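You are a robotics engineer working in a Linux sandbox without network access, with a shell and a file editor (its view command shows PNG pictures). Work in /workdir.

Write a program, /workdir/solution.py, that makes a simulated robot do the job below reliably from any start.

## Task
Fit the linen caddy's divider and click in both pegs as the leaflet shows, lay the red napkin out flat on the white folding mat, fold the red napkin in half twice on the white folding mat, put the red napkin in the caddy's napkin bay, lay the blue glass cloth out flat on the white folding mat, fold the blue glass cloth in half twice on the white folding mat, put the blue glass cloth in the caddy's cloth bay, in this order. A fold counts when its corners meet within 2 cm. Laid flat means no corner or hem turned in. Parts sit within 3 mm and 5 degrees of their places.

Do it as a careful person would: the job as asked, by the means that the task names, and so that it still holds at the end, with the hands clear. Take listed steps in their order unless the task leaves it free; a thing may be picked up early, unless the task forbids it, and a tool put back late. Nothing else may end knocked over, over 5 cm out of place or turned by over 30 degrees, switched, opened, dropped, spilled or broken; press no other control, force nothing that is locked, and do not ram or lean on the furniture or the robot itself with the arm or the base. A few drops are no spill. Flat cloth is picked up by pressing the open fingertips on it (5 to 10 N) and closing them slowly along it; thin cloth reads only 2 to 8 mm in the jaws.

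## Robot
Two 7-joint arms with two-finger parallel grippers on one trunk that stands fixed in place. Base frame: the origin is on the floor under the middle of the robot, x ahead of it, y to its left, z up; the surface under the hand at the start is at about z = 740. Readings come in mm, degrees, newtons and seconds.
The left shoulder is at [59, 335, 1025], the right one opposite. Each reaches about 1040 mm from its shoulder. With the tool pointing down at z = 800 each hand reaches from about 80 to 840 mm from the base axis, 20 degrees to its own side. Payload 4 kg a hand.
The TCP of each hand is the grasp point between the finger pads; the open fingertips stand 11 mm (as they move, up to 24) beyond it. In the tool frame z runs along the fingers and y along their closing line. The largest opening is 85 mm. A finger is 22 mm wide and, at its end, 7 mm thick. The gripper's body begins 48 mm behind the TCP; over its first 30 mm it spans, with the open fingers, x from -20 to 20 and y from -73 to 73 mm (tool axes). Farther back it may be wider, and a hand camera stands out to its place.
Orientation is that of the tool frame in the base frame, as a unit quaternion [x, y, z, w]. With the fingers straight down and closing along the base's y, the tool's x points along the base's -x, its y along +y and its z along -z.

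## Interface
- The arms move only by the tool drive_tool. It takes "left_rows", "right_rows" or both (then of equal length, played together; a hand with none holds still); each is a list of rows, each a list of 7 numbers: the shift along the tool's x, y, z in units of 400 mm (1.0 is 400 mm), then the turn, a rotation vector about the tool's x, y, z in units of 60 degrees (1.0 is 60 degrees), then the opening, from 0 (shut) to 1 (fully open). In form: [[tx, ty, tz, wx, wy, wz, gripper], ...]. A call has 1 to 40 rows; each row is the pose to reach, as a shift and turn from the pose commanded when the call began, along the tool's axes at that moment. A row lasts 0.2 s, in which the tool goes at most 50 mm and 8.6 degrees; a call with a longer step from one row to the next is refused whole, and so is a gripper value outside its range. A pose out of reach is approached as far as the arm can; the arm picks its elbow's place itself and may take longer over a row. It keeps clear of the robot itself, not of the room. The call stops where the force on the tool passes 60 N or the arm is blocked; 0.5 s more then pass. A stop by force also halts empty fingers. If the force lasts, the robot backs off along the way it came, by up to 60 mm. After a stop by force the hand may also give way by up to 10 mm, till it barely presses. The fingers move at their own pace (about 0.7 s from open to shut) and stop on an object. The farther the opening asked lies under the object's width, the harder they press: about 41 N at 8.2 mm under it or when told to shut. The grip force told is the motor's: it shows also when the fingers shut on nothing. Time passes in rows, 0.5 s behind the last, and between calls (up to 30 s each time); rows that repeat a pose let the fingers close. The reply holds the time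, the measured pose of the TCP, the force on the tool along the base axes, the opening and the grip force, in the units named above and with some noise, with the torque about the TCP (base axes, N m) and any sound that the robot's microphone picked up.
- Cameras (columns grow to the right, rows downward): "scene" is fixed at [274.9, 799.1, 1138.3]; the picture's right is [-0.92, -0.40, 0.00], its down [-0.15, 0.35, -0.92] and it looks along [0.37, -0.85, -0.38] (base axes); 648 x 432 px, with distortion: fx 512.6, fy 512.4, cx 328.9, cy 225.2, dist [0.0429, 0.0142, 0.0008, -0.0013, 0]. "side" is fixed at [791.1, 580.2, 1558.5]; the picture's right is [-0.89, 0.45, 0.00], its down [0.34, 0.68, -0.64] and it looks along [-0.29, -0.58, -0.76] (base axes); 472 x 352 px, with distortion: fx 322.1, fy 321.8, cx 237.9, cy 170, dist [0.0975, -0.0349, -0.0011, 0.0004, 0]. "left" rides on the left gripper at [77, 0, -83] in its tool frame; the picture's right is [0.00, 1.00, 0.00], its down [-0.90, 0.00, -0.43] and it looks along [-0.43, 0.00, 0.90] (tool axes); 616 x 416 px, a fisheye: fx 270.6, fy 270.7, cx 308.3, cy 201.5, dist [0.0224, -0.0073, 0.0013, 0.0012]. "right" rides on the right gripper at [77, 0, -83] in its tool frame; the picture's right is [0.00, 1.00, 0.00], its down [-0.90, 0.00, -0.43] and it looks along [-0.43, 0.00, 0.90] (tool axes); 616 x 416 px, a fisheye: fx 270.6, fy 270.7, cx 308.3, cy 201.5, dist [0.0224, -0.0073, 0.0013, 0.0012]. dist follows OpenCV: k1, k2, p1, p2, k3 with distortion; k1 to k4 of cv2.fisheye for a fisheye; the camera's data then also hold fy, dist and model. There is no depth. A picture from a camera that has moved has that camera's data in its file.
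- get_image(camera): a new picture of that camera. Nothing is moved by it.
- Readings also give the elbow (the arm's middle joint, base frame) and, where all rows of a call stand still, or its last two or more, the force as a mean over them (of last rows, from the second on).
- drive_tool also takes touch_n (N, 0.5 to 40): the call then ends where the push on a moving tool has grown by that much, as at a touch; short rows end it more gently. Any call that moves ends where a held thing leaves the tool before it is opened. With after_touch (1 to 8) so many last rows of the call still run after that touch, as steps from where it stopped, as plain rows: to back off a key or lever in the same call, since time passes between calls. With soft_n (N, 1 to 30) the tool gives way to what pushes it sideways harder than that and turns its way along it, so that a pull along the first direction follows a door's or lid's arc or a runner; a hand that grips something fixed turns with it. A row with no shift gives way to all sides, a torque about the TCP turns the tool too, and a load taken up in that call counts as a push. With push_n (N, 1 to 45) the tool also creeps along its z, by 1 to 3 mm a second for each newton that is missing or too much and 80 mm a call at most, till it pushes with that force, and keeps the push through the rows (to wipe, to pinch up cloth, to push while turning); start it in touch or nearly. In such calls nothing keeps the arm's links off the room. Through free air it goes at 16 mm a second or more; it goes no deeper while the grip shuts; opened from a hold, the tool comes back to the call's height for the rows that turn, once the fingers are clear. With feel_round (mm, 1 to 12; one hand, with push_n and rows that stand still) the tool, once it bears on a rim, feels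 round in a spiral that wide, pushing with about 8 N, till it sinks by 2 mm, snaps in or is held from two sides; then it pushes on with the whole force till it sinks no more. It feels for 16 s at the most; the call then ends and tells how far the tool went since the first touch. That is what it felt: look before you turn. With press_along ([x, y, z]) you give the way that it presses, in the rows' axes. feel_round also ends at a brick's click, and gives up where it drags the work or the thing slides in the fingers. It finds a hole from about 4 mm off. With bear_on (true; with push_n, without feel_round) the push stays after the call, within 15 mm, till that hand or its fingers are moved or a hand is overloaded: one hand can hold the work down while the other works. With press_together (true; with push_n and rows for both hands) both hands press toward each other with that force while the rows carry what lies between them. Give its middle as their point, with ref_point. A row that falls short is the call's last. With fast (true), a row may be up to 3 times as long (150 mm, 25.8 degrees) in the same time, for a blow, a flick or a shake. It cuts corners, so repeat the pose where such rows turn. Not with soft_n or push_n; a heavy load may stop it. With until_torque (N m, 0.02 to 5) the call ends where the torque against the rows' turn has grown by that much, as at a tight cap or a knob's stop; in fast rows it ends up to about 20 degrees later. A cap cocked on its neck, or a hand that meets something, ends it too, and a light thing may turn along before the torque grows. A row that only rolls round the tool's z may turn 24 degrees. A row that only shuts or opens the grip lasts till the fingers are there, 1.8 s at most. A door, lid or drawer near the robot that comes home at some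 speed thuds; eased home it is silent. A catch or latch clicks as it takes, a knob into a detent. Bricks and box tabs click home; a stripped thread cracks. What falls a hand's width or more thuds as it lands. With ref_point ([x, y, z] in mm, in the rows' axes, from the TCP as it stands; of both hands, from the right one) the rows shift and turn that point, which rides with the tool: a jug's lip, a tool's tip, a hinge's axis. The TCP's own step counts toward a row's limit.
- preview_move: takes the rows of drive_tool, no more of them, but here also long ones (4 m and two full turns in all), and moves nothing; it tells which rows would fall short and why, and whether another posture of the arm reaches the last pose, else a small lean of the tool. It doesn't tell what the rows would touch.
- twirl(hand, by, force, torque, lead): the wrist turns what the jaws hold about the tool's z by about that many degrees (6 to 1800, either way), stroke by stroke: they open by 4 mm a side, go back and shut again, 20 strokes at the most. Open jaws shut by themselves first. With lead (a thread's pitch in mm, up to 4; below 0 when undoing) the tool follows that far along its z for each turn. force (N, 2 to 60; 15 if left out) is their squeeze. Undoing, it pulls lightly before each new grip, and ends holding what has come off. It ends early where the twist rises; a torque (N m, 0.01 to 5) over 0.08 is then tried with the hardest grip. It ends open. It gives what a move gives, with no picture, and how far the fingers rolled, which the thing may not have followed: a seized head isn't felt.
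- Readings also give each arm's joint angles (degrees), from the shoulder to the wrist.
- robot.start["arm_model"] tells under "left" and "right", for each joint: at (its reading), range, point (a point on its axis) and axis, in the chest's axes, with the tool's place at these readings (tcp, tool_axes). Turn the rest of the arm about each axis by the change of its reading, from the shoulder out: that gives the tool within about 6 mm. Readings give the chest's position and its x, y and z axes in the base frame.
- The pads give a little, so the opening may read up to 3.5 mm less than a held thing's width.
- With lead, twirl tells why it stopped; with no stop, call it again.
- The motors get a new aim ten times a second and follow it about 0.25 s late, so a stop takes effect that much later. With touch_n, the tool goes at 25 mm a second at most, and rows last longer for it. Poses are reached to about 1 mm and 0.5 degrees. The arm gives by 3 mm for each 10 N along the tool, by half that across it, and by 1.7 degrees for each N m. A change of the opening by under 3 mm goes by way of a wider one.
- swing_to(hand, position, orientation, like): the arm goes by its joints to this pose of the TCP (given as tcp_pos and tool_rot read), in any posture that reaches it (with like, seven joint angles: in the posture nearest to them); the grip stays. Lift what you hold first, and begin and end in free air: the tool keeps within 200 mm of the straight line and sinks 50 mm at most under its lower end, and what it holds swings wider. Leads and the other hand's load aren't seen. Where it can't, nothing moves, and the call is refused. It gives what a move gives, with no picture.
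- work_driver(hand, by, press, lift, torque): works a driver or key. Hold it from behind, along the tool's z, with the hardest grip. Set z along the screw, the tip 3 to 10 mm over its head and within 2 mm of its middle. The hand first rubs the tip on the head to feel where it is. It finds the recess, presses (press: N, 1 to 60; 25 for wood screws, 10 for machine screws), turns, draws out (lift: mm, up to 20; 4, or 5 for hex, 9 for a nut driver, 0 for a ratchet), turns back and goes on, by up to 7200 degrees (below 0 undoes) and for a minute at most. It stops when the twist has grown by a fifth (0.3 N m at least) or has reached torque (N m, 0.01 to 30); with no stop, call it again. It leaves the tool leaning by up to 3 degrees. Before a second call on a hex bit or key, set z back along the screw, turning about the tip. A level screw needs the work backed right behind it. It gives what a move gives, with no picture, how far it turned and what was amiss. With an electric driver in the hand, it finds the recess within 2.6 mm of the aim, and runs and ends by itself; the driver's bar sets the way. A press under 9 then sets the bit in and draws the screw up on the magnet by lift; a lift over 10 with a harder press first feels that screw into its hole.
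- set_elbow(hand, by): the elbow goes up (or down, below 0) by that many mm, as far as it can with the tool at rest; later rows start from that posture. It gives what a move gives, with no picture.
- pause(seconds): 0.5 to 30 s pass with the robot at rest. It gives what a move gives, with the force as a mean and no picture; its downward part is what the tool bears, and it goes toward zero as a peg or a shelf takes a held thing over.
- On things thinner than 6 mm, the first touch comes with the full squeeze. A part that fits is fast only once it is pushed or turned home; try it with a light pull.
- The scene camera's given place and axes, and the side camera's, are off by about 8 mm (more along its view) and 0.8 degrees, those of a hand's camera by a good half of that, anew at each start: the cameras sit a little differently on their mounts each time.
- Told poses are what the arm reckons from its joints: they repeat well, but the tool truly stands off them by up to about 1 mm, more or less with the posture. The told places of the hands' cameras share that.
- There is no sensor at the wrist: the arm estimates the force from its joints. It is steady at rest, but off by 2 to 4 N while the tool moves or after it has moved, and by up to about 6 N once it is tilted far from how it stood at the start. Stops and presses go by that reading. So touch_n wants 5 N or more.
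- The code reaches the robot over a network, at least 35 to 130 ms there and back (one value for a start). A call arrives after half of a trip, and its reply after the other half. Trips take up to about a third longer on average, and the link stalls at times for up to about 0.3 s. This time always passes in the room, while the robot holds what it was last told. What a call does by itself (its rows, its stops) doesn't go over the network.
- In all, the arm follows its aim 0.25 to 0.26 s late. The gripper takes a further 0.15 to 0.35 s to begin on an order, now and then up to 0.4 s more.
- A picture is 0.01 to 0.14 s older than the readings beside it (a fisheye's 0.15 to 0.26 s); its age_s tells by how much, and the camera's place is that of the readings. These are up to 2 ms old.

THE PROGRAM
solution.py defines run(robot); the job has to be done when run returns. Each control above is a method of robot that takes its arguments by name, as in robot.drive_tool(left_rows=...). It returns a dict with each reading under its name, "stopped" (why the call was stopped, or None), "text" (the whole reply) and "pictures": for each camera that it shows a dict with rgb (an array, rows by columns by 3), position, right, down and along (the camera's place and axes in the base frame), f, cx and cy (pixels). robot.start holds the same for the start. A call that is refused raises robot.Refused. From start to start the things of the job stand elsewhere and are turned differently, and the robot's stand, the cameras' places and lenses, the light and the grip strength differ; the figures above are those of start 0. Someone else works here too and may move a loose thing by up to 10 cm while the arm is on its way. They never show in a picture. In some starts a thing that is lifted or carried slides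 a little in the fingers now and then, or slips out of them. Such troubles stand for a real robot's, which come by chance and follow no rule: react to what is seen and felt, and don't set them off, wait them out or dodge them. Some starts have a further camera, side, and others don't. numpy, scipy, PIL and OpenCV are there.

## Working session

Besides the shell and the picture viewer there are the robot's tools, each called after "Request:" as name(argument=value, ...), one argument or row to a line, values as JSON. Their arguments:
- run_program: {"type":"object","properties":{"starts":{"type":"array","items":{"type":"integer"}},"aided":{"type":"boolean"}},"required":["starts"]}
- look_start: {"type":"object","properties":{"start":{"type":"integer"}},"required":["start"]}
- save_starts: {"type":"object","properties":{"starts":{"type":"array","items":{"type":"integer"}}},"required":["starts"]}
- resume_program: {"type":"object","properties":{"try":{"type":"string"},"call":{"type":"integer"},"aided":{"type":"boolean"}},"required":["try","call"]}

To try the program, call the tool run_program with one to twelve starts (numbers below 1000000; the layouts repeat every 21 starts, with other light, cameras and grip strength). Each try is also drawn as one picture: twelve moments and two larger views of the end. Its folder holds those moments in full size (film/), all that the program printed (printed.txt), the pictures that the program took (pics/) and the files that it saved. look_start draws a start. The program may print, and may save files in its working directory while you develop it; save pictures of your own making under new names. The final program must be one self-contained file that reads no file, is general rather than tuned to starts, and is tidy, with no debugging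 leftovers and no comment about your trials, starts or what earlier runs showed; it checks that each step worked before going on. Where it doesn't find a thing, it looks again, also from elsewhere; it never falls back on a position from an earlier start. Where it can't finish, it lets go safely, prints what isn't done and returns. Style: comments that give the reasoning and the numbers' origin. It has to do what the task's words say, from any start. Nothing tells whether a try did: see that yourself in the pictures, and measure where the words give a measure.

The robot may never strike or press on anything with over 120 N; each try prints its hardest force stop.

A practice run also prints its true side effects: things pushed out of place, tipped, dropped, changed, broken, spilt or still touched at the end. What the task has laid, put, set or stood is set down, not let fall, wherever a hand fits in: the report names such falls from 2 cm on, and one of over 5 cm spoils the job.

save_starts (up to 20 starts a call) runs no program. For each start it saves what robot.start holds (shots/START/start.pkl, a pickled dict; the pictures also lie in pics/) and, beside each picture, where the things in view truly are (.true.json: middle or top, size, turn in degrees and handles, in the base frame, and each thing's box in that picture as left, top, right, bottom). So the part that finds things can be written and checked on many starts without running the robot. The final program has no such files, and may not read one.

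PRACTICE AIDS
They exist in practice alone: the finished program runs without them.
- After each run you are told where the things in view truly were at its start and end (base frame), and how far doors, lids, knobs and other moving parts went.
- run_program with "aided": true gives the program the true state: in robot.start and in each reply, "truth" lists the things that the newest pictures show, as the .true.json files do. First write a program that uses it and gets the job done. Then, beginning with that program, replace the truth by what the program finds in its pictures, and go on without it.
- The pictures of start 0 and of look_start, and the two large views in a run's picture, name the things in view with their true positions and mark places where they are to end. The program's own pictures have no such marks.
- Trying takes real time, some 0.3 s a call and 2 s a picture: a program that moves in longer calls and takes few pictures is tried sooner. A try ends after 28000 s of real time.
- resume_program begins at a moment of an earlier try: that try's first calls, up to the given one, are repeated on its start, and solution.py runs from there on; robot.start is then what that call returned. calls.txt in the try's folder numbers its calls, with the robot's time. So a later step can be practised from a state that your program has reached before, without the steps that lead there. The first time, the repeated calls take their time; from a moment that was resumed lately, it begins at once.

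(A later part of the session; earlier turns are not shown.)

```bash
cd /workdir; sed -n 205,265p src/20_motion.py; cat src/40_find.py src/50_bench.py
```

```text
    def reaches(self, paths):
        """Whether the robot itself finds that these poses can be passed in turn."""
        reply = self.api.preview_move(**self.rows(paths))
        if 'every row is in reach' not in reply['text']: print('  PREVIEW', reply['text'][:260].replace('\n', ' | '))  #DEV
        return 'every row is in reach' in reply['text']

    def drive(self, paths, **options):
        reply = self.note(self.api.drive_tool(**self.rows(paths), **options))
        self.asked.update({hand: path[-1][2] for hand, path in paths.items()})
        reply['short'] = any('out of reach' in key for key in reply)
        if reply['short']: print('SHORT', [(k, v) for k, v in reply.items() if 'out of reach' in k], {h[0]: np.round(reply[h + '_joint angles']).astype(int).tolist() for h in paths})  #DEV
        return reply

    @staticmethod
    def between(start, goal, count, arm=None):
        """Rows from one pose to the next. The yaw goes the short way, or as the last joint of `arm` allows."""
        (yaw0, lean0), (yaw1, lean1) = yaw_and_lean(start[1]), yaw_and_lean(goal[1])
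        if arm is None or abs(wrap(yaw1 - yaw0)) < 30:
            yaw1 = yaw0 + wrap(yaw1 - yaw0)
        else:
            yaw0, yaw1 = arm.unwound(yaw0, start[0]), arm.unwound(yaw1, goal[0])
        return [(start[0] + (goal[0] - start[0]) * s, leaning(yaw0 + (yaw1 - yaw0) * s, lean0 + (lean1 - lean0) * s),
                 goal[2]) for s in np.arange(1, count + 1) / count]

    @staticmethod
    def longest_row(start, rows, step):
        """The longest of these rows as a share of what a row may be (8.6 degrees, less a margin)."""
        return max(max(np.linalg.norm(b[0] - a[0]) / step, np.degrees(Rotation.from_matrix(a[1].T @ b[1]).magnitude()) / 8.2)
                   for a, b in zip([start] + rows, rows))

    def go(self, ways, step=45.0, rest=0, **options):
        """Move through waypoints (place, axes, opening) on straight lines; None keeps a value.

        Two hands pass their waypoints together. `rest` rows stand still at the end."""
        now = {h: self.pose(h) for h in ways}
        legs = []
        for leg in zip(*ways.values()):
            now = {h: tuple(old if new is None else new for old, new in zip(now[h], point))
                   for h, point in zip(ways, leg)}
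            legs.append(now)
        raised = False
        while True:
            now = first = {h: self.pose(h) for h in ways}
            rows = []
            for index, goals in enumerate(legs):
                count = 1
                while True:
                    part = {h: self.between(now[h], goals[h], count) for h in ways}
                    excess = max(self.longest_row(now[h], part[h], step) for h in ways)
                    if excess <= 1:
                        break
                    count = int(np.ceil(count * excess))
                rows += [(index, {h: part[h][k] for h in ways}) for k in range(count)]
                now = goals
            rows += rows[-1:] * rest
            # A call has 40 rows at most, and a turn vector is unique only below 180 degrees.
            count = next((k for k, (_, row) in enumerate(rows[:40]) if any(
                Rotation.from_matrix(first[h][1].T @ row[h][1]).magnitude() > np.radians(170) for h in ways)), 40)
            held = [h for h in HANDS if self.holding(h)]
            reply = self.drive({h: [row[h] for _, row in rows[:count]] for h in ways}, **options)
            if 'left the tool' in (reply['stopped'] or ''):


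# ---------------------------------------------------------------- finding rigid things
# A pose is (x, y, z, yaw, pitch, roll). All sizes were measured on the things themselves.

MAT_TOP = TABLE + 2
MAT_HALF = np.array([172.0, 175.0])
CADDY_FLOOR, CADDY_RIM = TABLE + 4, TABLE + 40
SOCKET_ALONG, SOCKET_ASIDE = 100.0, 110.7  # from the middle of the divider's slot
BAY_ALONG, BAY_HALF = 98.0, 92.0
HOLDER_TOP = TABLE + 14
DIVIDER_OUTLINE = [(-94, -25), (94, -25), (94, 11), (30, 25), (-30, 25), (-94, 11)]
PEG_CIRCLES = np.array([(14, 11), (9, 11), (-6, 9), (-14, 4)], float)  # height and radius: cap, body, stem
ON_HOLDER = [(HOLDER_TOP + 25, 0, 0)]
# Dropped, the divider lies flat, stands in the caddy or leans on a wall with an end or a side.
ANY_LIE = [(MAT_TOP + 2, 0, 90), (CADDY_FLOOR + 25, 0, 0), (TABLE + 25, (-13, 13), 90), (TABLE + 22, 0, (45, 135)), (CADDY_RIM + 2, 0, 90)]
PEG_LYING = 82.0  # on the rims of its cap and body a peg lies 8 degrees off level


def pose_axes(poses):
    return Rotation.from_euler('ZYX', np.asarray(poses)[..., 3:], degrees=True).as_matrix()


def slab(outline, thickness, spacing):
    """A flat shape in its x-z plane, as a function from eye points to its silhouette and outward ways."""
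    corners = np.insert(np.array(outline, float), 1, 0, axis=1)
    edges = np.roll(corners, -1, 0) - corners
    counts = np.ceil(np.linalg.norm(edges, axis=1) / spacing).astype(int)
    points = np.concatenate([c + e * (np.arange(n)[:, None] + 0.5) / n for c, e, n in zip(corners, edges, counts)])
    along = np.repeat(unit(edges), counts, 0)
    normal = np.array([0.0, 1.0, 0.0])

    def silhouette(eyes):
        outward = unit(np.cross(along, eyes[:, None] - points)) * -np.sign(eyes[:, None, 1:2])
        return points + np.sign(outward[..., 1:2]) * normal * thickness / 2, outward
    return silhouette


def peg_silhouette(eyes):
    """Like a slab's function: the peg's outermost point for each of 20 ways across the line of sight."""
    side = unit(np.cross(eyes, UP + 1e-6))[:, None]
    angles = (np.arange(20)[:, None] + 0.5) * np.pi / 10
    outward = np.cos(angles) * side + np.sin(angles) * np.cross(unit(eyes)[:, None], side)
    level = outward * [1, 1, 0]
    circle = PEG_CIRCLES[(np.stack([outward[..., 2], np.linalg.norm(level, axis=2)], -1) @ PEG_CIRCLES.T).argmax(2)]
    return circle[..., :1] * UP + circle[..., 1:] * unit(level), outward


MAT_SHAPE = slab(MAT_HALF * [(-1, -1), (1, -1), (1, 1), (-1, 1)], 0, 30)
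DIVIDER_SHAPE = slab(DIVIDER_OUTLINE, 4, 12)


def contrast(shape, pictures, colour, poses, gap):
    """For each pose, how much more of a colour lies `gap` mm inside the silhouette than outside it."""
    poses = np.atleast_2d(poses)
    axes, steps = pose_axes(poses), []
    for cam in pictures:
        points, outward = shape(np.einsum('hij,hi->hj', axes, cam['position'] - poses[:, :3]))
        inner, outer = (shown(cam, colour, poses[:, None, :3] + (points + s * outward) @ axes.transpose(0, 2, 1))
                        for s in (-gap, gap))
        steps.append(inner - outer)
    steps = np.concatenate(steps, 1)
    # A silhouette that is mostly hidden or out of view must not pass as a good one.
    return np.nansum(steps, 1) / np.maximum(np.isfinite(steps).sum(1), 0.7 * steps.shape[1] / len(pictures) ** 0.5)


def fitted(shape, pictures, colour, seeds, spread, keep=1):
    """The pose of best contrast and that contrast, by an ever narrower random search from the best seeds."""
    seeds, rng, fits = np.array(seeds, float), np.random.default_rng(0), []
    scores = np.concatenate([contrast(shape, pictures, colour, part, 6)
                             for part in np.array_split(seeds, len(seeds) // 4000 + 1)])
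    for pose in seeds[np.argsort(-scores)[:keep]]:
        width = np.array(spread, float)
        for gap in np.geomspace(6, 1.5, 12):
            trials = pose + width * rng.standard_normal((160, 6))
            best = trials[np.argsort(-contrast(shape, pictures, colour, trials, gap))[:16]]
            pose, width = best.mean(0), 0.65 * best.std(0) + 0.35 * width
        fits.append((pose, contrast(shape, pictures, colour, pose, 2.5)[0]))
    return max(fits, key=lambda fit: fit[1])


def find_mat(pictures):
    seeds = grid(np.arange(300, 760, 10), np.arange(-350, 200, 10), MAT_TOP, np.arange(-24, 25, 6), 0, 90)
    pose, score = fitted(MAT_SHAPE, pictures, 'white', seeds, (6, 6, 0, 3, 0, 0), keep=3)
    print('mat', pose.round(1), round(score, 2))  #DEV
    return pose if score > 0.3 else None


def spots(cam, colour, centre, half, z, radius, hollow):
    """Places where a round patch of a colour (`hollow`: one with a dark hole) shows on a level, best first."""
    places = TopView(cam, centre, half, z, 1.0).grid
    values, light = np.nan_to_num(shown(cam, colour, places)), np.nan_to_num(shown(cam, 'light', places))

    def ring(image, inner, outer):
        distance = np.hypot(*np.indices((51, 51)) - 25)
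        weights = (np.clip(outer - distance + 0.5, 0, 1) - np.clip(inner - distance + 0.5, 0, 1) * (inner > 0)).astype(np.float32)
        return cv2.filter2D(image, -1, weights / weights.sum())
    if hollow:
        score = ring(values, radius + 2, radius + 5) ** 2 * (1 - ring(light, 0, radius) / (ring(light, radius, radius + 4) + 0.01))
    else:
        score = ring(values, 0, radius) - ring(values, radius + 8, radius + 14)
    found = []
    for row, column in np.argwhere((score == ndimage.maximum_filter(score, 21)) & (score > 0.2))[:200]:
        weights = np.clip(score - 0.8 * score[row, column], 0, None)[max(row - 5, 0):row + 6, max(column - 5, 0):column + 6]
        near = places[max(row - 5, 0):row + 6, max(column - 5, 0):column + 6]
        found.append((float(score[row, column]), np.tensordot(weights / weights.sum(), near, 2)))
    return sorted(found, key=lambda spot: -spot[0])[:12]


class Caddy:
    """The caddy's frame, from its red and blue socket. x runs from red to blue, y toward the sockets."""

    def __init__(self, red, blue):
        self.x = unit(at(blue - red, 0))
        self.y = np.cross(UP, self.x)
        self.middle = at((red + blue) / 2 - SOCKET_ASIDE * self.y, CADDY_FLOOR)

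    def socket(self, colour):
        return at(self.middle + SOCKET_ASIDE * self.y + self.x * SOCKET_ALONG * (1 if colour == 'blue' else -1), CADDY_RIM)

    def bay(self, colour):
        """Napkins go beside the red socket and cloths beside the blue one, as the floor's lettering says."""
        return self.middle + self.x * BAY_ALONG * (1 if colour == 'blue' else -1)

    def local(self, points):
        return (np.asarray(points) - self.middle) @ np.array([self.x, self.y, UP]).T

    def shifted(self, shift):
        return Caddy(self.socket('red') + shift, self.socket('blue') + shift)

    def obstacles(self):
        corners = [self.middle + 194.5 * a * self.x + 97.5 * b * self.y for a, b in ((-1, -1), (1, -1), (1, 1), (-1, 1))]
        return [(corners[k - 1], corners[k], 2, CADDY_RIM) for k in range(4)] + [
            (self.middle - 94 * self.y, self.middle + 94 * self.y, 3, CADDY_FLOOR + 50)] + [
            (self.socket(colour), self.socket(colour), 15, CADDY_RIM + 20) for colour in ('red', 'blue')]


def find_caddy(pictures, centre, half, pegged=()):
    """The best red and blue pair at the sockets' spacing. Open sockets show a hole, pegged ones a cap."""
    pairs = []
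    for cam in pictures:
        found = [spots(cam, colour, centre, half, *((CADDY_RIM + 12, 11, False) if colour in pegged else (CADDY_RIM, 4.5, True)))
                 for colour in ('red', 'blue')]
        for (one, red), (other, blue) in itertools.product(*found):
            miss = abs(np.linalg.norm((blue - red)[:2]) - 2 * SOCKET_ALONG)
            if miss < (12 if pegged else 6):
                pairs.append((min(one, other) - miss / 50, red, blue))
    if not pairs:
        return None
    score, red, blue = max(pairs, key=lambda pair: pair[0])
    print('sockets', round(score, 2), red.round(1), blue.round(1), len(pairs))  #DEV
    caddy = Caddy(red, blue)
    # A hole shows its place better than a cap on its collar does.
    return caddy.shifted(red - caddy.socket('red')) if list(pegged) == ['blue'] else caddy


def find_divider(pictures, centre, half, lies):
    """The divider around a point, in one of several lies (height of its middle, pitch, roll)."""
    steps, seeds, yaws = np.arange(-half, half + 1, 7), [], np.arange(0, 360, 8)
    for z, pitch, roll in lies:
        places = grid(centre[0] + steps, centre[1] + steps, z)
        grey = np.array([shown(cam, 'grey', places) for cam in pictures])
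        places = places[np.nansum(grey, 0) > 0.5 * np.maximum(np.isfinite(grey).sum(0), 1)]
        turns = grid(yaws[:23] if roll == 0 else yaws, pitch, roll)
        seeds += [np.r_[place, angles] for place in places for angles in turns]
    if not seeds:
        return None
    # One picture can't tell a tilt from a shift.
    spread = (5, 5, 0, 4, 0, 0) if len(pictures) == 1 or len(lies) == 1 else (5, 5, 5, 4, 4, 12)
    pose, score = fitted(DIVIDER_SHAPE, pictures, 'grey', seeds, spread, keep=5)
    print('divider', pose.round(1), round(score, 2), len(seeds))  #DEV
    return pose if score > 0.3 else None


def fit_peg(pictures, colour, point, floor):
    """A peg near a point: on its stem, on its cap or on its side. Standing wins a near tie."""
    fits = [fitted(peg_silhouette, pictures, colour, grid(point[0] + np.arange(-12, 13, 4), point[1] + np.arange(-12, 13, 4),
                                                          floor + height, yaws, pitch, 0), (3, 3, 0, swing, 0, 0), keep)
            for height, pitch, yaws, swing, keep in ((14, 0, 0, 0, 1), (14, 180, 0, 0, 1),
                                                     (9.7, PEG_LYING, np.arange(0, 360, 30), 15, 3))]
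    print('  peg', colour, [(f[0][:5].round().tolist(), round(f[1], 2)) for f in fits])  #DEV
    return max(fits, key=lambda fit: fit[1] + 0.03 * (fit[0][4] == 0))


def find_peg(pictures, colour, centre, half, floor, ruled_out):
    """The loose peg of a colour. Print, sockets and cloth don't keep a peg's silhouette from all sides."""
    def crowded(place):
        around = place + np.array([radius * heading(a) for radius in (30, 40) for a in range(0, 360, 15)])
        return np.median([np.mean(shown(cam, colour, around) > 0.5) for cam in pictures
                          if shown(cam, colour, place[None])[0] > 0.5] or [1]) > 0.15

    places = []
    for _, place in sorted((spot for cam in pictures for spot in spots(cam, colour, centre, half, TABLE + 17, 9, False)),
                           key=lambda spot: -spot[0]):
        if all(length((place - other)[:2]) > 22 for other in places + ruled_out) and not crowded(place):
            places.append(place)
    fits = [fit_peg(pictures, colour, place, floor(place)) for place in places[:4]]
    pose, score = max(fits, key=lambda fit: fit[1], default=(None, 0))
    return pose if score > 0.45 else None


# ---------------------------------------------------------------- the workplace

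class Bench:
    """The robot, its cameras and what is known of the table."""

    def __init__(self, robot):
        self.bot = Robot(robot)
        self.eyes = Eyes(self.bot)
        self.mat = None  # the middle of its top
        self.mat_axes = None
        self.caddy = None
        self.pegged = []  # the colours of the pegs that are in
        self.holder = []  # as obstacles
        self.overview = []

    def survey(self):
        """Look over the table from three sides with each hand: it shows the things and calibrates the cameras."""
        bot, eyes = self.bot, self.eyes
        posts = {'left': np.array([480.0, 200, 1010]), 'right': np.array([480.0, -230, 1010])}
        for hand in HANDS:
            # The arms may start wound up; a swing brings each into the elbow-up posture.
            if not bot.swing(hand, posts[hand], tool(0, 15)):
                bot.travel({hand: (posts[hand], tool(0, 15), None)})
        bot.go({h: [(None, None, 0)] for h in HANDS}, rest=3)
        bot.empty = {h: bot.opening(h) for h in HANDS}
        print('empty', bot.empty)  #DEV
        for yaw, lean in ((80, 40), (-80, 40), (0, 15)):
            bot.go({h: [(posts[h], tool(yaw, lean), bot.FULL)] for h in HANDS}, rest=2)
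            for hand in HANDS:
                eyes.album[hand].append(eyes.noted(hand, bot.picture(hand)))
        for hand in HANDS:
            eyes.learn_mount(hand, posts[hand])
        taken = eyes.album['left'][-3:] + eyes.album['right'][-3:]
        mat = find_mat([eyes.corrected(cam) for cam in taken[1:4] + taken[5:]])
        if mat is None:
            raise Setback('the mat is not to be seen')
        self.mat, self.mat_axes = mat[:3], turn(UP, mat[3])
        for hand in HANDS:
            eyes.learn_tint(hand, self.mat)
        self.overview = [eyes.corrected(cam) for cam in taken]
        self.caddy = find_caddy(self.overview, self.mat + [0, 200, 0], 450)
        if self.caddy is None:
            self.search_caddy()

    def alone(self, hand):
        """Park the other hand."""
        other = HANDS[hand == 'left']
        if np.linalg.norm(self.bot.place(other) - self.bot.parked(other)[0]) > 20:
            self.bot.travel({other: self.bot.parked(other)})

    def search_caddy(self, hand='left'):
        self.alone(hand)
        for along, aside in ((0, 380), (200, 380), (-120, 380), (0, 200)):
            target = self.mat + [along, aside, 0]
            found = find_caddy([self.eyes.view(hand, target, 330)], target, 350, self.pegged)
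            if found:
                self.caddy = found
                return
        raise Setback("the caddy's sockets are not to be seen")

    def measure_caddy(self, hand='left'):
        """Look straight down on the sockets. Returns the picture."""
        self.alone(hand)
        for _ in range(2):
            target = (self.caddy.socket('red') + self.caddy.socket('blue')) / 2
            cam = self.eyes.view(hand, target, 220, yaws=bearing(self.caddy.x) + np.array([90, -90]), learn=not self.bot.holding(hand))
            found = find_caddy([cam], target, 250, self.pegged)
            if found:
                self.caddy = found
                caddy_probe(self)  #DEV
                return cam
            self.search_caddy(hand)
        raise Setback("the caddy's sockets are not to be seen")

    def obstacles(self):
        return self.caddy.obstacles() + self.holder

    def on_mat(self, x, y, z=MAT_TOP):
        return at(self.mat + self.mat_axes @ [x, y, 0], z)

    def floor(self, point):
        """The height of what a thing at this place lies on."""
        if np.all(np.abs(self.caddy.local(point)[:2]) < [194, 97]):
            return CADDY_FLOOR
        return MAT_TOP if np.all(np.abs((point - self.mat) @ self.mat_axes)[:2] < MAT_HALF) else TABLE
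```

```bash
cd /workdir; cat src/78_touch.py src/79_parts.py
```

```text
# ---------------------------------------------------------------- fingertip work

LAYER = 1.2  # the thickness of cloth under a fingertip
FACE = grid(np.arange(-11, 12, 2), np.arange(-7, 8, 2), TIP)  # the end of the shut fingers, in the tool frame


def share_out(bench, regions, way):
    """Who works on each region (a list of points) with shut fingertips, and with which tool axes.

    Returns turns, each {hand: (index of the region, axes)}. Two hands work at once where they can."""
    def best(shares):
        cost, poses = min((plan(bench, {h: [Station(regions[k], closing, 0, 0.6, 2, 0, 0.02)] for h, k in shares.items()}, room=50)
                           for closing in (way, np.cross(UP, way))), key=lambda option: option[0])
        return cost, poses and {h: (k, poses[h][0][1]) for h, k in shares.items()}

    singles = [min((best({h: k}) for h in HANDS), key=lambda option: option[0]) for k in range(len(regions))]
    print('   share', [round(c) for c, _ in singles])  #DEV
    if max(cost for cost, _ in singles) > 150:
        raise Unreached('no fingertip gets there')
    options = [(sum(cost for cost, _ in singles) + 25, [turn for _, turn in singles])]
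    if len(regions) == 2 and length(np.array(regions[0])[:, None] - regions[1]).min() > 170:
        for order in itertools.permutations(range(2)):
            if (regions[order[0]][0] - regions[order[1]][0])[1] > -60:
                cost, together = best(dict(zip(HANDS, order)))
                options.append((cost, [together]))
    return min(options, key=lambda option: option[0])[1]


def touching(point, axes):
    """The TCP's place at which the shut fingertips stand on a point. Leaning, they touch with one edge."""
    face = FACE @ axes.T
    return point - at(face[face[:, 2] < face[:, 2].min() + LAYER / 2].mean(0), face[:, 2].min())


def approach(bench, poses):
    """Bring shut fingertips 28 mm over where they will touch, above any standing tip. A hand without work is parked."""
    bot = bench.bot
    above = {h: (place + 28 * UP, axes, 0) for h, (place, axes) in poses.items()}
    if all(length(bot.place(h) - above[h][0]) < 110 and np.abs(bot.axes(h) - above[h][1]).max() < 0.1 for h in above):
        bot.go({h: [(at(bot.place(h), above[h][0][2]), None, 0), above[h]] for h in above}, step=32)
    else:
        bot.travel({h: above.get(h) or bot.parked(h) for h in HANDS}, level=860, rest=1)


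def lift_off(bench, hands):
    """The first millimetres go slowly: they take off the push, and with it the arm's sideways strain."""
    bot = bench.bot
    bot.drive({h: [(bot.place(h) + rise * UP, bot.axes(h), 0) for rise in (2, 4, 12, 28)] for h in hands})


def nudge(bench, shifts, way, force):
    """Press a fingertip on the cloth at each point and slide it by its shift.

    The pads grip cloth better than the mat does, and the mat better than cloth, so only the top layer follows."""
    bot = bench.bot
    for turn in share_out(bench, [[point, point + shift] for point, shift in shifts], way):
        poses = {h: (touching(shifts[k][0], axes), axes) for h, (k, axes) in turn.items()}
        approach(bench, poses)
        count = min(2 + int(max(length(shifts[k][1]) for k, _ in turn.values()) / 4), 30)
        before = own_or_none(bench)  #DEV
        bot.drive({h: [(poses[h][0] + rise * UP + share * shifts[k][1], axes, 0)
                       for rise, share in [(16, 0)] + [(7, share) for share in np.r_[[0] * 4, np.linspace(0, 1, count), 1]]]
                   for h, (k, axes) in turn.items()}, push_n=force)
        lift_off(bench, turn)
        moved(bench, before, [shifts[k][1] for k, _ in turn.values()])  #DEV


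# ---------------------------------------------------------------- loose parts

HANDOVER = np.array([540.0, 0, 900])
PEG_OPENING = 38.0  # 8 mm to spare on each side of a cap


def set_down(bench):
    """After a setback: put a part that is still held down on the mat, and lift the hands clear."""
    bot = bench.bot
    for hand in sorted(HANDS, key=lambda h: (bot.holding(h), -bot.opening(h))):
        if bot.holding(hand) and not all(bot.holding(h) for h in HANDS):
            bench.alone(hand)
            place, axes = bot.arm[hand].easy(bench.on_mat(0, 0, MAT_TOP + 60), yaw_and_lean(bot.axes(hand))[0], TIP)
            bot.travel({hand: (place, axes, None)})
            bot.move(hand, place - 60 * UP, step=6, touch_n=8)
        if bot.place(hand)[2] < 880 or bot.holding(hand):
            place, axes, opening = bot.place(hand), bot.axes(hand), min(bot.opening(hand) + 14, bot.FULL)
            bot.drive({hand: [(place - back * axes[:, 2], axes, opening) for back in (0, 0, 0, 30, 60)]})


def rake(bench, point):
    """Slide a part that the fingers can't get round away from the walls beside it."""
    paths = point + np.array([heading(a) for a in range(0, 360, 20)])[:, None] * np.arange(6, 55, 8)[:, None]
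    room = clearance(paths + TIP * UP, tool(0), 0, bench.obstacles())
    path = paths[np.argmax(np.minimum(room, 25).sum(1))]
    nudge(bench, [(path[0], path[-1] - path[0])], unit(path[-1] - path[0]), 6)


def press_home(bench, hand, top, force):
    """Press on a part's top with the shut fingertips. Returns by how much it then stands higher than told."""
    bot = bench.bot
    axes = bot.arm[hand].easy(top, yaw_and_lean(bot.axes(hand))[0], TIP)[1]
    place = touching(top, axes)
    bot.go({hand: [(bot.place(hand) + 35 * UP, None, None), (place + 28 * UP, axes, 0), (place + 16 * UP, axes, 0)]}, rest=2)
    bot.move(hand, place - 8 * UP, step=4, touch_n=force)
    excess = (bot.place(hand) - place)[2]
    print('pressed %.1f' % excess)  #DEV
    bot.move(hand, place + 40 * UP)
    return excess


# ---------------------------------------------------------------- divider

def arch_grip(middle, plate, lean):
    """The hand's pose on the divider's arch. The fingers reach 20 mm down, to 5 mm over its middle."""
    axes = plate @ tool(0, lean)
    return middle + 5 * plate[:, 2] - TIP * axes[:, 2], axes


def in_slot(caddy, rise=0):
    """The seated divider's middle and axes."""
    return caddy.middle + (25 + rise) * UP, np.array([caddy.y, -caddy.x, UP]).T


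def slot_slack(bench, hand, lean):
    return min(bench.bot.arm[hand].slack(*arch_grip(*in_slot(bench.caddy, rise), lean)) for rise in (0, 55))


def from_two_sides(bench, hand, point, height, back):
    bench.alone(hand)
    way = bearing(bench.bot.arm[hand].outward(point))
    return [bench.eyes.view(hand, point, height, yaws=way + side * np.array([35, 20, 50, 80]), back=back) for side in (1, -1)]


def nearer_hand(point):
    return 'left' if point[1] > 0 else 'right'


def locate_divider(bench):
    """The divider's pose on its holder, from close by; None if it doesn't stand there."""
    rough = find_divider(bench.overview, bench.on_mat(230, 0), 160, ON_HOLDER)
    target, way = (bench.on_mat(230, 0), bearing(bench.mat_axes[:, 0])) if rough is None else (rough[:3], rough[3] - 90)
    bench.alone('right')
    pose = find_divider([bench.eyes.view('right', target, 190, yaws=[way], back=120, learn=True)], target, 150, ON_HOLDER)
    if pose is not None:
        along, behind = heading(pose[3]), heading(pose[3] - 90)
        bench.holder = [(pose[:3] - 17 * behind - 75 * along, pose[:3] - 17 * behind + 75 * along, 35, HOLDER_TOP),
                        (pose[:3] - 78 * along, pose[:3] + 78 * along, 12, HOLDER_TOP + 14)]
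    return pose


def seek_divider(bench, around):
    """The pose of a divider that has been dropped near a point, or has slid on from there."""
    for target in [at(around, MAT_TOP), bench.caddy.middle, bench.mat, bench.on_mat(280, 120), bench.on_mat(250, -150)]:
        pose = find_divider(from_two_sides(bench, nearer_hand(target), target, 280, 60), target, 200, ANY_LIE)
        if pose is not None:
            pose, score = fitted(DIVIDER_SHAPE, from_two_sides(bench, nearer_hand(pose), pose[:3], 190, 70), 'grey', [pose], (3, 3, 3, 2, 2, 6))
            print('divider close', pose.round(1), round(score, 2))  #DEV
            if score > 0.3:
                return pose
    raise Setback('the divider is not to be seen')


def take_standing(bench, pose):
    """Grip the upright divider by its arch. Returns the hand and its lean along the plate."""
    bot = bench.bot

    def hand_at(yaw, lean, pitch):
        return arch_grip(pose[:3], turn(heading(yaw), -pitch) @ turn(UP, yaw), lean)

    def merit(hand, yaw, lean, pitch):
        place, axes = hand_at(yaw, lean, pitch)
        slack = min(slot_slack(bench, hand, lean), *(bot.arm[hand].slack(place + rise * UP, axes) for rise in (0, 55)))
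        return min(slack, 5) - 0.02 * abs(lean - 15) - 0.6 * pitch - (hand == 'left')

    # Leaning along the plate is free. Pitching rocks the holder, so it is only for a far-off divider.
    hand, yaw, lean, pitch = max(itertools.product(HANDS, [wrap(pose[3] - 90, 180) + 90], range(0, 46, 5), range(0, 13, 2)), key=lambda option: merit(*option))
    print('divider', hand, 'lean', lean, 'pitch', pitch)  #DEV
    place, axes = hand_at(yaw, lean, pitch)
    bench.alone(hand)
    bot.travel({hand: (place + 45 * UP, axes, 30)}, rest=2)
    # Seen edge on, a divider that has been moved meanwhile leaves bare table.
    found, score = fitted(DIVIDER_SHAPE, [bench.eyes.look(hand)], 'grey', [pose], (3, 0, 0, 1, 0, 0))
    print('hover', found.round(1), round(score, 2))  #DEV
    if score < 0.2:
        raise Setback('the divider is not where it was')
    bot.go({hand: [(place, axes, 30)] * 2 + [(place, axes, 0)]}, step=25, rest=3)
    if not 2 < bot.opening(hand) < 7:
        raise Setback('the fingers missed the divider')
    bot.move(hand, place + 40 * UP, step=12)
    return hand, lean


def take_lying(bench, pose):
    """Pick the divider up across its width and hand it over, arch up. Returns like take_standing()."""
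    bot, options = bench.bot, []
    for giver, facing, lean in itertools.product(HANDS, (0, 180), range(-20, 21, 10)):
        # Held out with its length ahead and rolled by 45 degrees, it offers each hand an easy way in.
        plate, held = pose_axes(pose), turn([1, 0, 0], 45 * SIDE[giver])
        plate = plate @ turn(UP, 180 * (plate[2, 1] * SIDE[giver] < 0))
        axes = turn([1, 0, 0], -90 * SIDE[giver]) @ tool(facing, lean)
        # It is gripped 52 mm off its middle, which leaves the arch free. There it is 48 mm wide.
        place = np.array([52, 0, -1.0]) - (finger_reach(48) - 1.5) * axes[:, 2] + 11 * abs(axes[1, 0]) * np.array([0, SIDE[giver], 0])
        first, last = (pose[:3] + plate @ place, plate @ axes), (HANDOVER + held @ place, held @ axes)
        slack = min(bot.arm[giver].slack(*each) for each in (first, (first[0] + 60 * UP, first[1]), last))
        room = clearance(*first, 62, bench.obstacles())
        options.append((min(slack, 10) + 5 * min(room - 1, 0) - 0.2 * abs(lean), min(slack, room), giver, first, last, held))
    _, room, giver, (place, axes), last, held = max(options, key=lambda option: option[0])
    print('lying: giver', giver, 'room %.0f' % room, 'tilt %.0f' % angle(axes[:, 2], -UP))  #DEV
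    if room < 0 or abs(axes[2, 1]) > 0.35:
        rake(bench, pose[:3] + 40 * pose_axes(pose)[:, 0])
        raise Setback('the fingers could not get round the divider')
    taker = HANDS[giver == 'left']
    bench.alone(giver)
    bot.travel({giver: (place + 50 * UP, axes, 62)})
    bot.move(giver, place + 5 * UP, step=20, rest=1)
    # Only the fingers' last 3 mm get hold of a plate that lies flat, so they feel for the table.
    if pose[2] < bench.floor(pose[:3]) + 6:
        bot.move(giver, place - 8 * UP, step=3, touch_n=6)
        place = bot.place(giver) + 2.5 * UP
    bot.go({giver: [(place, axes, 62), (place, axes, 0)]}, rest=3)
    print('across', bot.opening(giver), (bot.place(giver) - pose[:3]).round(1))  #DEV
    if not 40 < bot.opening(giver) < 53:
        raise Setback('the fingers missed the divider')
    bot.move(giver, place + 50 * UP, step=15)
    bot.travel({giver: (*last, None)}, level=HANDOVER[2])
    lean = max(range(0, 46, 5), key=lambda lean: min(slot_slack(bench, taker, lean), 5) - 0.02 * abs(lean - 15))
    place, axes = arch_grip(HANDOVER, held, lean)
    bot.travel({taker: (place + 70 * held[:, 2], axes, 24)}, level=HANDOVER[2])
    bot.go({taker: [(place, axes, 24), (place, axes, 0)]}, step=15, rest=3)
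    print('handover', bot.opening(taker), bot.force(taker))  #DEV
    if not 2 < bot.opening(taker) < 7:
        raise Setback('the second hand missed the divider')
    bot.drive({giver: [(last[0] - back * last[1][:, 2], last[1], 66) for back in (0, 0, 0, 0, 20, 50, 90)]})
    bench.alone(taker)
    return taker, lean


def insert_divider(bench, hand, lean):
    """Lower the held divider into the slot and press it home."""
    bot = bench.bot

    def hand_at(rise):
        return arch_grip(*in_slot(bench.caddy, rise), lean)

    for radius in (4, 4, 7):
        # The rim is 36 mm over the floor; 30 mm more clear it even if the plate has turned in the fingers.
        bot.travel({hand: (*hand_at(66), None)}, rest=2, level=890)
        dev_drop(bench, hand, 'divider')  #DEV
        seen = find_caddy([bench.eyes.look(hand, learn=bench.caddy.middle)], bench.caddy.middle, 300)
        shift = None if seen is None else bench.caddy.local(seen.middle)
        print('slot shift', shift)  #DEV
        if seen is None or length(shift) > 8:
            bench.measure_caddy(hand)
            bot.travel({hand: (*hand_at(66), None)}, level=890)
        else:
            # This hand's own view is the better one across the slot, the view from above along it.
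            bench.caddy = seen.shifted(-0.7 * shift[1] * seen.y)
        seat, axes = hand_at(0)
        bot.move(hand, seat + 48 * UP, axes, step=20, rest=1)
        bot.move(hand, seat - 4 * UP, step=5, touch_n=10)
        print('divider down to', (bot.place(hand) - seat).round(1), bot.state[hand + '_wrist_torque'])  #DEV
        # A plate that has slid down in the fingers leaves the hand a little high, one on the rim 36 mm.
        if bot.place(hand)[2] > seat[2] + 14:
            bot.push(hand, 12, feel_round=radius)
            print('divider felt to', (bot.place(hand) - seat).round(1), bot.state['stopped'])  #DEV
        if bot.place(hand)[2] <= seat[2] + 14:
            bot.move(hand, opening=25, rest=1)
            return press_home(bench, hand, at(bench.caddy.middle, CADDY_FLOOR + 50), 14)
    raise Setback("the divider won't go into its slot")


def divider_seated(bench):
    """Whether it shows in the slot, from above and from the side."""
    pictures = [bench.measure_caddy(), bench.eyes.view('left', in_slot(bench.caddy)[0], 200, yaws=bearing(bench.caddy.x) + np.array([0, 30, -30]), back=90)]
    seat = np.r_[in_slot(bench.caddy)[0], bearing(bench.caddy.y), 0, 0]
    pose, score = fitted(DIVIDER_SHAPE, pictures, 'grey', [seat], (3, 0, 0, 2, 0, 0))
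    print('seated?', (pose - seat).round(1), round(score, 2))  #DEV
    return score > 0.2 and length((pose - seat)[:3]) < 3.2 and abs(pose[3] - seat[3]) < 3


def fit_divider(bench):
    bench.measure_caddy()
    around = None
    for _ in range(7):
        try:
            pose = locate_divider(bench) if around is None else None
            if pose is None:
                pose = seek_divider(bench, bench.on_mat(230, 0) if around is None else around)
            probe(bench, 'divider', 'found')  #DEV
            hand, lean = (take_standing if pose_axes(pose)[2, 2] > 0.95 else take_lying)(bench, pose)
            around = bench.caddy.middle
            if abs(insert_divider(bench, hand, lean)) < 3 and divider_seated(bench):
                probe(bench, 'divider', 'done')  #DEV
                return
        except Setback as trouble:
            print('Fitting the divider: %s.' % trouble)
            if around is not None:
                around = min((bench.bot.tips(h) for h in HANDS), key=lambda tips: tips[2])
            set_down(bench)
            bench.measure_caddy()
    raise Setback("the divider isn't in its slot")


# ---------------------------------------------------------------- pegs

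def peg_grip(bench, pose, goal, point):
    """The best grip that takes a peg from one pose to another, `point` mm up its axis.

    Returns the least room that it leaves, the hand, and the hand's first and last pose."""
    start, end = pose_axes(pose), pose_axes(goal)
    # The fingers close across the peg's axis, so a turn about the closing line stands it up.
    yaws = np.arange(0, 360, 15) if pose[4] != PEG_LYING else pose[3] + np.arange(0, 360, 180 if point else 90)
    yaws, leans, shifts = grid(yaws, np.arange(-45, 56, 5), (0, -5, 5)).T
    axes = tool(yaws, leans)
    # The peg sits 10 mm up the pads, unless that would put a finger's corner into the table.
    tips = pose[:3] + point * start[:, 2] + 10.5 * axes[..., 2] + shifts[:, None] * axes[..., 0]
    tips[:, 2] = np.maximum(tips[:, 2], bench.floor(pose[:3]) + 2 + 11 * np.abs(axes[:, 2, 0]))
    places = tips - TIP * axes[..., 2]
    turns = (turn(end[:, 2], np.arange(0, 360, 15)) @ end @ start.T)[:, None]
    ends, lasts = goal[:3] + (turns @ (places - pose[:3])[..., None])[..., 0], turns @ axes
    room = np.minimum(clearance(places, axes, PEG_OPENING, bench.obstacles()) - 1,
                      np.where((np.abs(lasts[..., 2, 1]) < 0.15) & (lasts[..., 2, 2] < -0.57), 5, -100))
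    options = []
    for hand, arm in bench.bot.arm.items():
        merit, least = 3 * room - 0.5 * np.abs(shifts), room
        for place, rot in ((places, axes), (ends, lasts)):
            slack = np.minimum(arm.slack(place, rot), arm.slack(place + 55 * UP, rot))
            lean = np.degrees(np.arcsin(rot[..., 2, 0]))
            merit = merit + (np.minimum(slack, 20) - 0.03 * np.abs(arm.wrist(place, rot)[3]) - 0.05 * np.abs(lean - 15)
                             - 0.3 * np.maximum(np.abs(lean - 5) - 35, 0))
            least = np.minimum(least, slack)
        merit = merit + 10 * np.minimum(least, 0)
        spin, k = np.unravel_index(merit.argmax(), merit.shape)
        options.append((merit[spin, k], least[spin, k], hand, (places[k], axes[k]), (ends[spin, k], lasts[spin, k])))
    return max(options, key=lambda option: option[0])[1:]


def locate_peg(bench, colour, around, ruled_out):
    """The peg's pose from close by. It is sought around a point first, or in the first pictures of the table."""
    ruled_out = ruled_out + [bench.caddy.socket(colour)]
    places = [around] + [bench.on_mat(x, y) for x, y in ((30, 300), (0, 0), (250, 120), (220, -150), (40, 520), (-50, -250))]
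    for target in places:
        if target is None:
            pose = find_peg(bench.overview, colour, bench.on_mat(100, 50), 450, bench.floor, ruled_out)
        else:
            pose = find_peg(from_two_sides(bench, nearer_hand(target), at(target, MAT_TOP), 290, 20), colour, target, 260, bench.floor, ruled_out)
        if pose is not None:
            pose = find_peg(from_two_sides(bench, nearer_hand(pose), pose[:3], 190, 70), colour, pose, 130, bench.floor, ruled_out)
        if pose is not None:
            return pose
    return None


def take_peg(bench, colour, pose, hand, place, axes):
    bot = bench.bot
    bench.alone(hand)
    bot.travel({hand: (place + 45 * UP, axes, PEG_OPENING)}, rest=2)
    found, score = fitted(peg_silhouette, [bench.eyes.look(hand)], colour, [pose], (3, 3, 0, 0, 0, 0))
    print('  hover', (found - pose).round(1), round(score, 2))  #DEV
    if score < 0.25 or length((found - pose)[:2]) > 7:
        raise Setback('the %s peg is not where it was' % colour)
    bot.go({hand: [(place, axes, PEG_OPENING)] * 2 + [(place, axes, 0)]}, step=25, rest=3)
    if not 13 < bot.opening(hand) < 31:
        raise Setback('the fingers missed the %s peg' % colour)
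    bot.move(hand, at(place, CADDY_RIM + 75), step=30)


def insert_peg(bench, colour, hand, offset, axes):
    """Feel the held peg into its socket. `offset` leads from the socket to the hand's last place."""
    bot = bench.bot
    for radius in (5, 8, 11):
        # 45 mm over its seat the stem clears the divider and the other peg, and the socket shows below it.
        socket = bench.caddy.socket(colour)
        bot.travel({hand: (socket + offset + 45 * UP, axes, None)}, rest=2, level=860)
        dev_drop(bench, hand, colour)  #DEV
        shifts = [place - socket for _, place in spots(bench.eyes.look(hand), colour, socket, 40, CADDY_RIM, 4.5, True)]
        shift = min(shifts, key=length, default=None)
        print('  socket shift', shift)  #DEV
        if shift is None or length(shift) > 6:
            bench.measure_caddy(hand)
            socket = bench.caddy.socket(colour)
            bot.travel({hand: (socket + offset + 45 * UP, axes, None)}, level=860)
        else:
            socket = socket + shift / 2
        bot.move(hand, socket + offset + 16 * UP, step=20, rest=1)
        probe(bench, colour, 'above')  #DEV
        reply = bot.push(hand, 20, feel_round=radius)
        print('peg', (bot.place(hand) - socket - offset).round(1), reply.get('heard'), reply['stopped'])  #DEV
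        if not bot.holding(hand):
            raise Setback('it slid from the fingers')
        if 'snap' in str(reply.get('heard')) or (bot.place(hand) - socket - offset)[2] < 1.5:
            bot.move(hand, opening=PEG_OPENING, rest=1)
            return
    raise Setback("the %s peg won't go into its socket" % colour)


def peg_seated(bench, colour, hand):
    """Press on the cap, which also sets a tilted peg square."""
    top = at(bench.caddy.socket(colour), CADDY_RIM + 20)
    excess = press_home(bench, hand, top, 18)
    return abs(press_home(bench, hand, top, 32) if excess > 2.5 else excess) <= 2.5


def fit_peg_home(bench, colour):
    bot, around, ruled_out, missed = bench.bot, None, [], []
    for _ in range(9):
        pose = locate_peg(bench, colour, around, ruled_out)
        try:
            if pose is None:
                # Nowhere to be seen, it may have dropped into its socket.
                bench.alone('left')
                bot.travel({'left': (*bot.arm['left'].easy(bench.caddy.socket(colour) + 60 * UP, 0, TIP), 0)})
                if peg_seated(bench, colour, 'left'):
                    return bench.pegged.append(colour)
                break
            print('PEG', colour, pose.round(1)); probe(bench, colour, 'found')  #DEV
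            around, socket = pose[:3], bench.caddy.socket(colour)
            room, hand, first, last = peg_grip(bench, pose, np.r_[socket + 6 * UP, 0, 0, 0], 11.5)
            print('  direct', hand, 'room %.0f' % room, 'lean %.0f to %.0f' % (lean_of(first[1]), lean_of(last[1])))  #DEV
            if room >= 0:
                take_peg(bench, colour, pose, hand, *first)
                insert_peg(bench, colour, hand, last[0] - socket, last[1])
                around = socket
                if peg_seated(bench, colour, hand):
                    probe(bench, colour, 'done')  #DEV
                    return bench.pegged.append(colour)
                continue
            # No single grip will do, so it goes to the mat first, with its cap toward the left shoulder if it lies.
            goal = np.r_[bench.on_mat(-20, 60, MAT_TOP + 14), bearing(-bot.arm['left'].outward(bench.mat)), 0, 0]
            goal[[2, 4]] += (-4.3, PEG_LYING) if pose[4] else 0
            room, hand, first, last = peg_grip(bench, pose, goal, 0)
            print('  relay', hand, 'room %.0f' % room, 'lean %.0f to %.0f' % (lean_of(first[1]), lean_of(last[1])))  #DEV
            if room < 0:
                rake(bench, pose[:3] + (10 if pose[4] == PEG_LYING else 14) * UP)
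                continue
            take_peg(bench, colour, pose, hand, *first)
            bot.travel({hand: (last[0] + 18 * UP, last[1], None)})
            bot.move(hand, last[0], step=5, touch_n=6)
            bot.go({hand: [(None, None, PEG_OPENING)] * 3 + [(last[0] + 50 * UP, None, None)]})
            around = goal[:3]
        except Setback as trouble:
            print('Fitting the %s peg: %s.' % (colour, trouble))
            # What escapes the fingers twice at one place is not the peg.
            ruled_out += [point for point in missed if length(point - around) < 3 and 'slid' not in str(trouble)]
            missed.append(around)
            around = min((bot.tips(h) for h in HANDS), key=lambda tips: tips[2])
            set_down(bench)
            bench.measure_caddy()
    raise Setback("the %s peg isn't in its socket" % colour)
```

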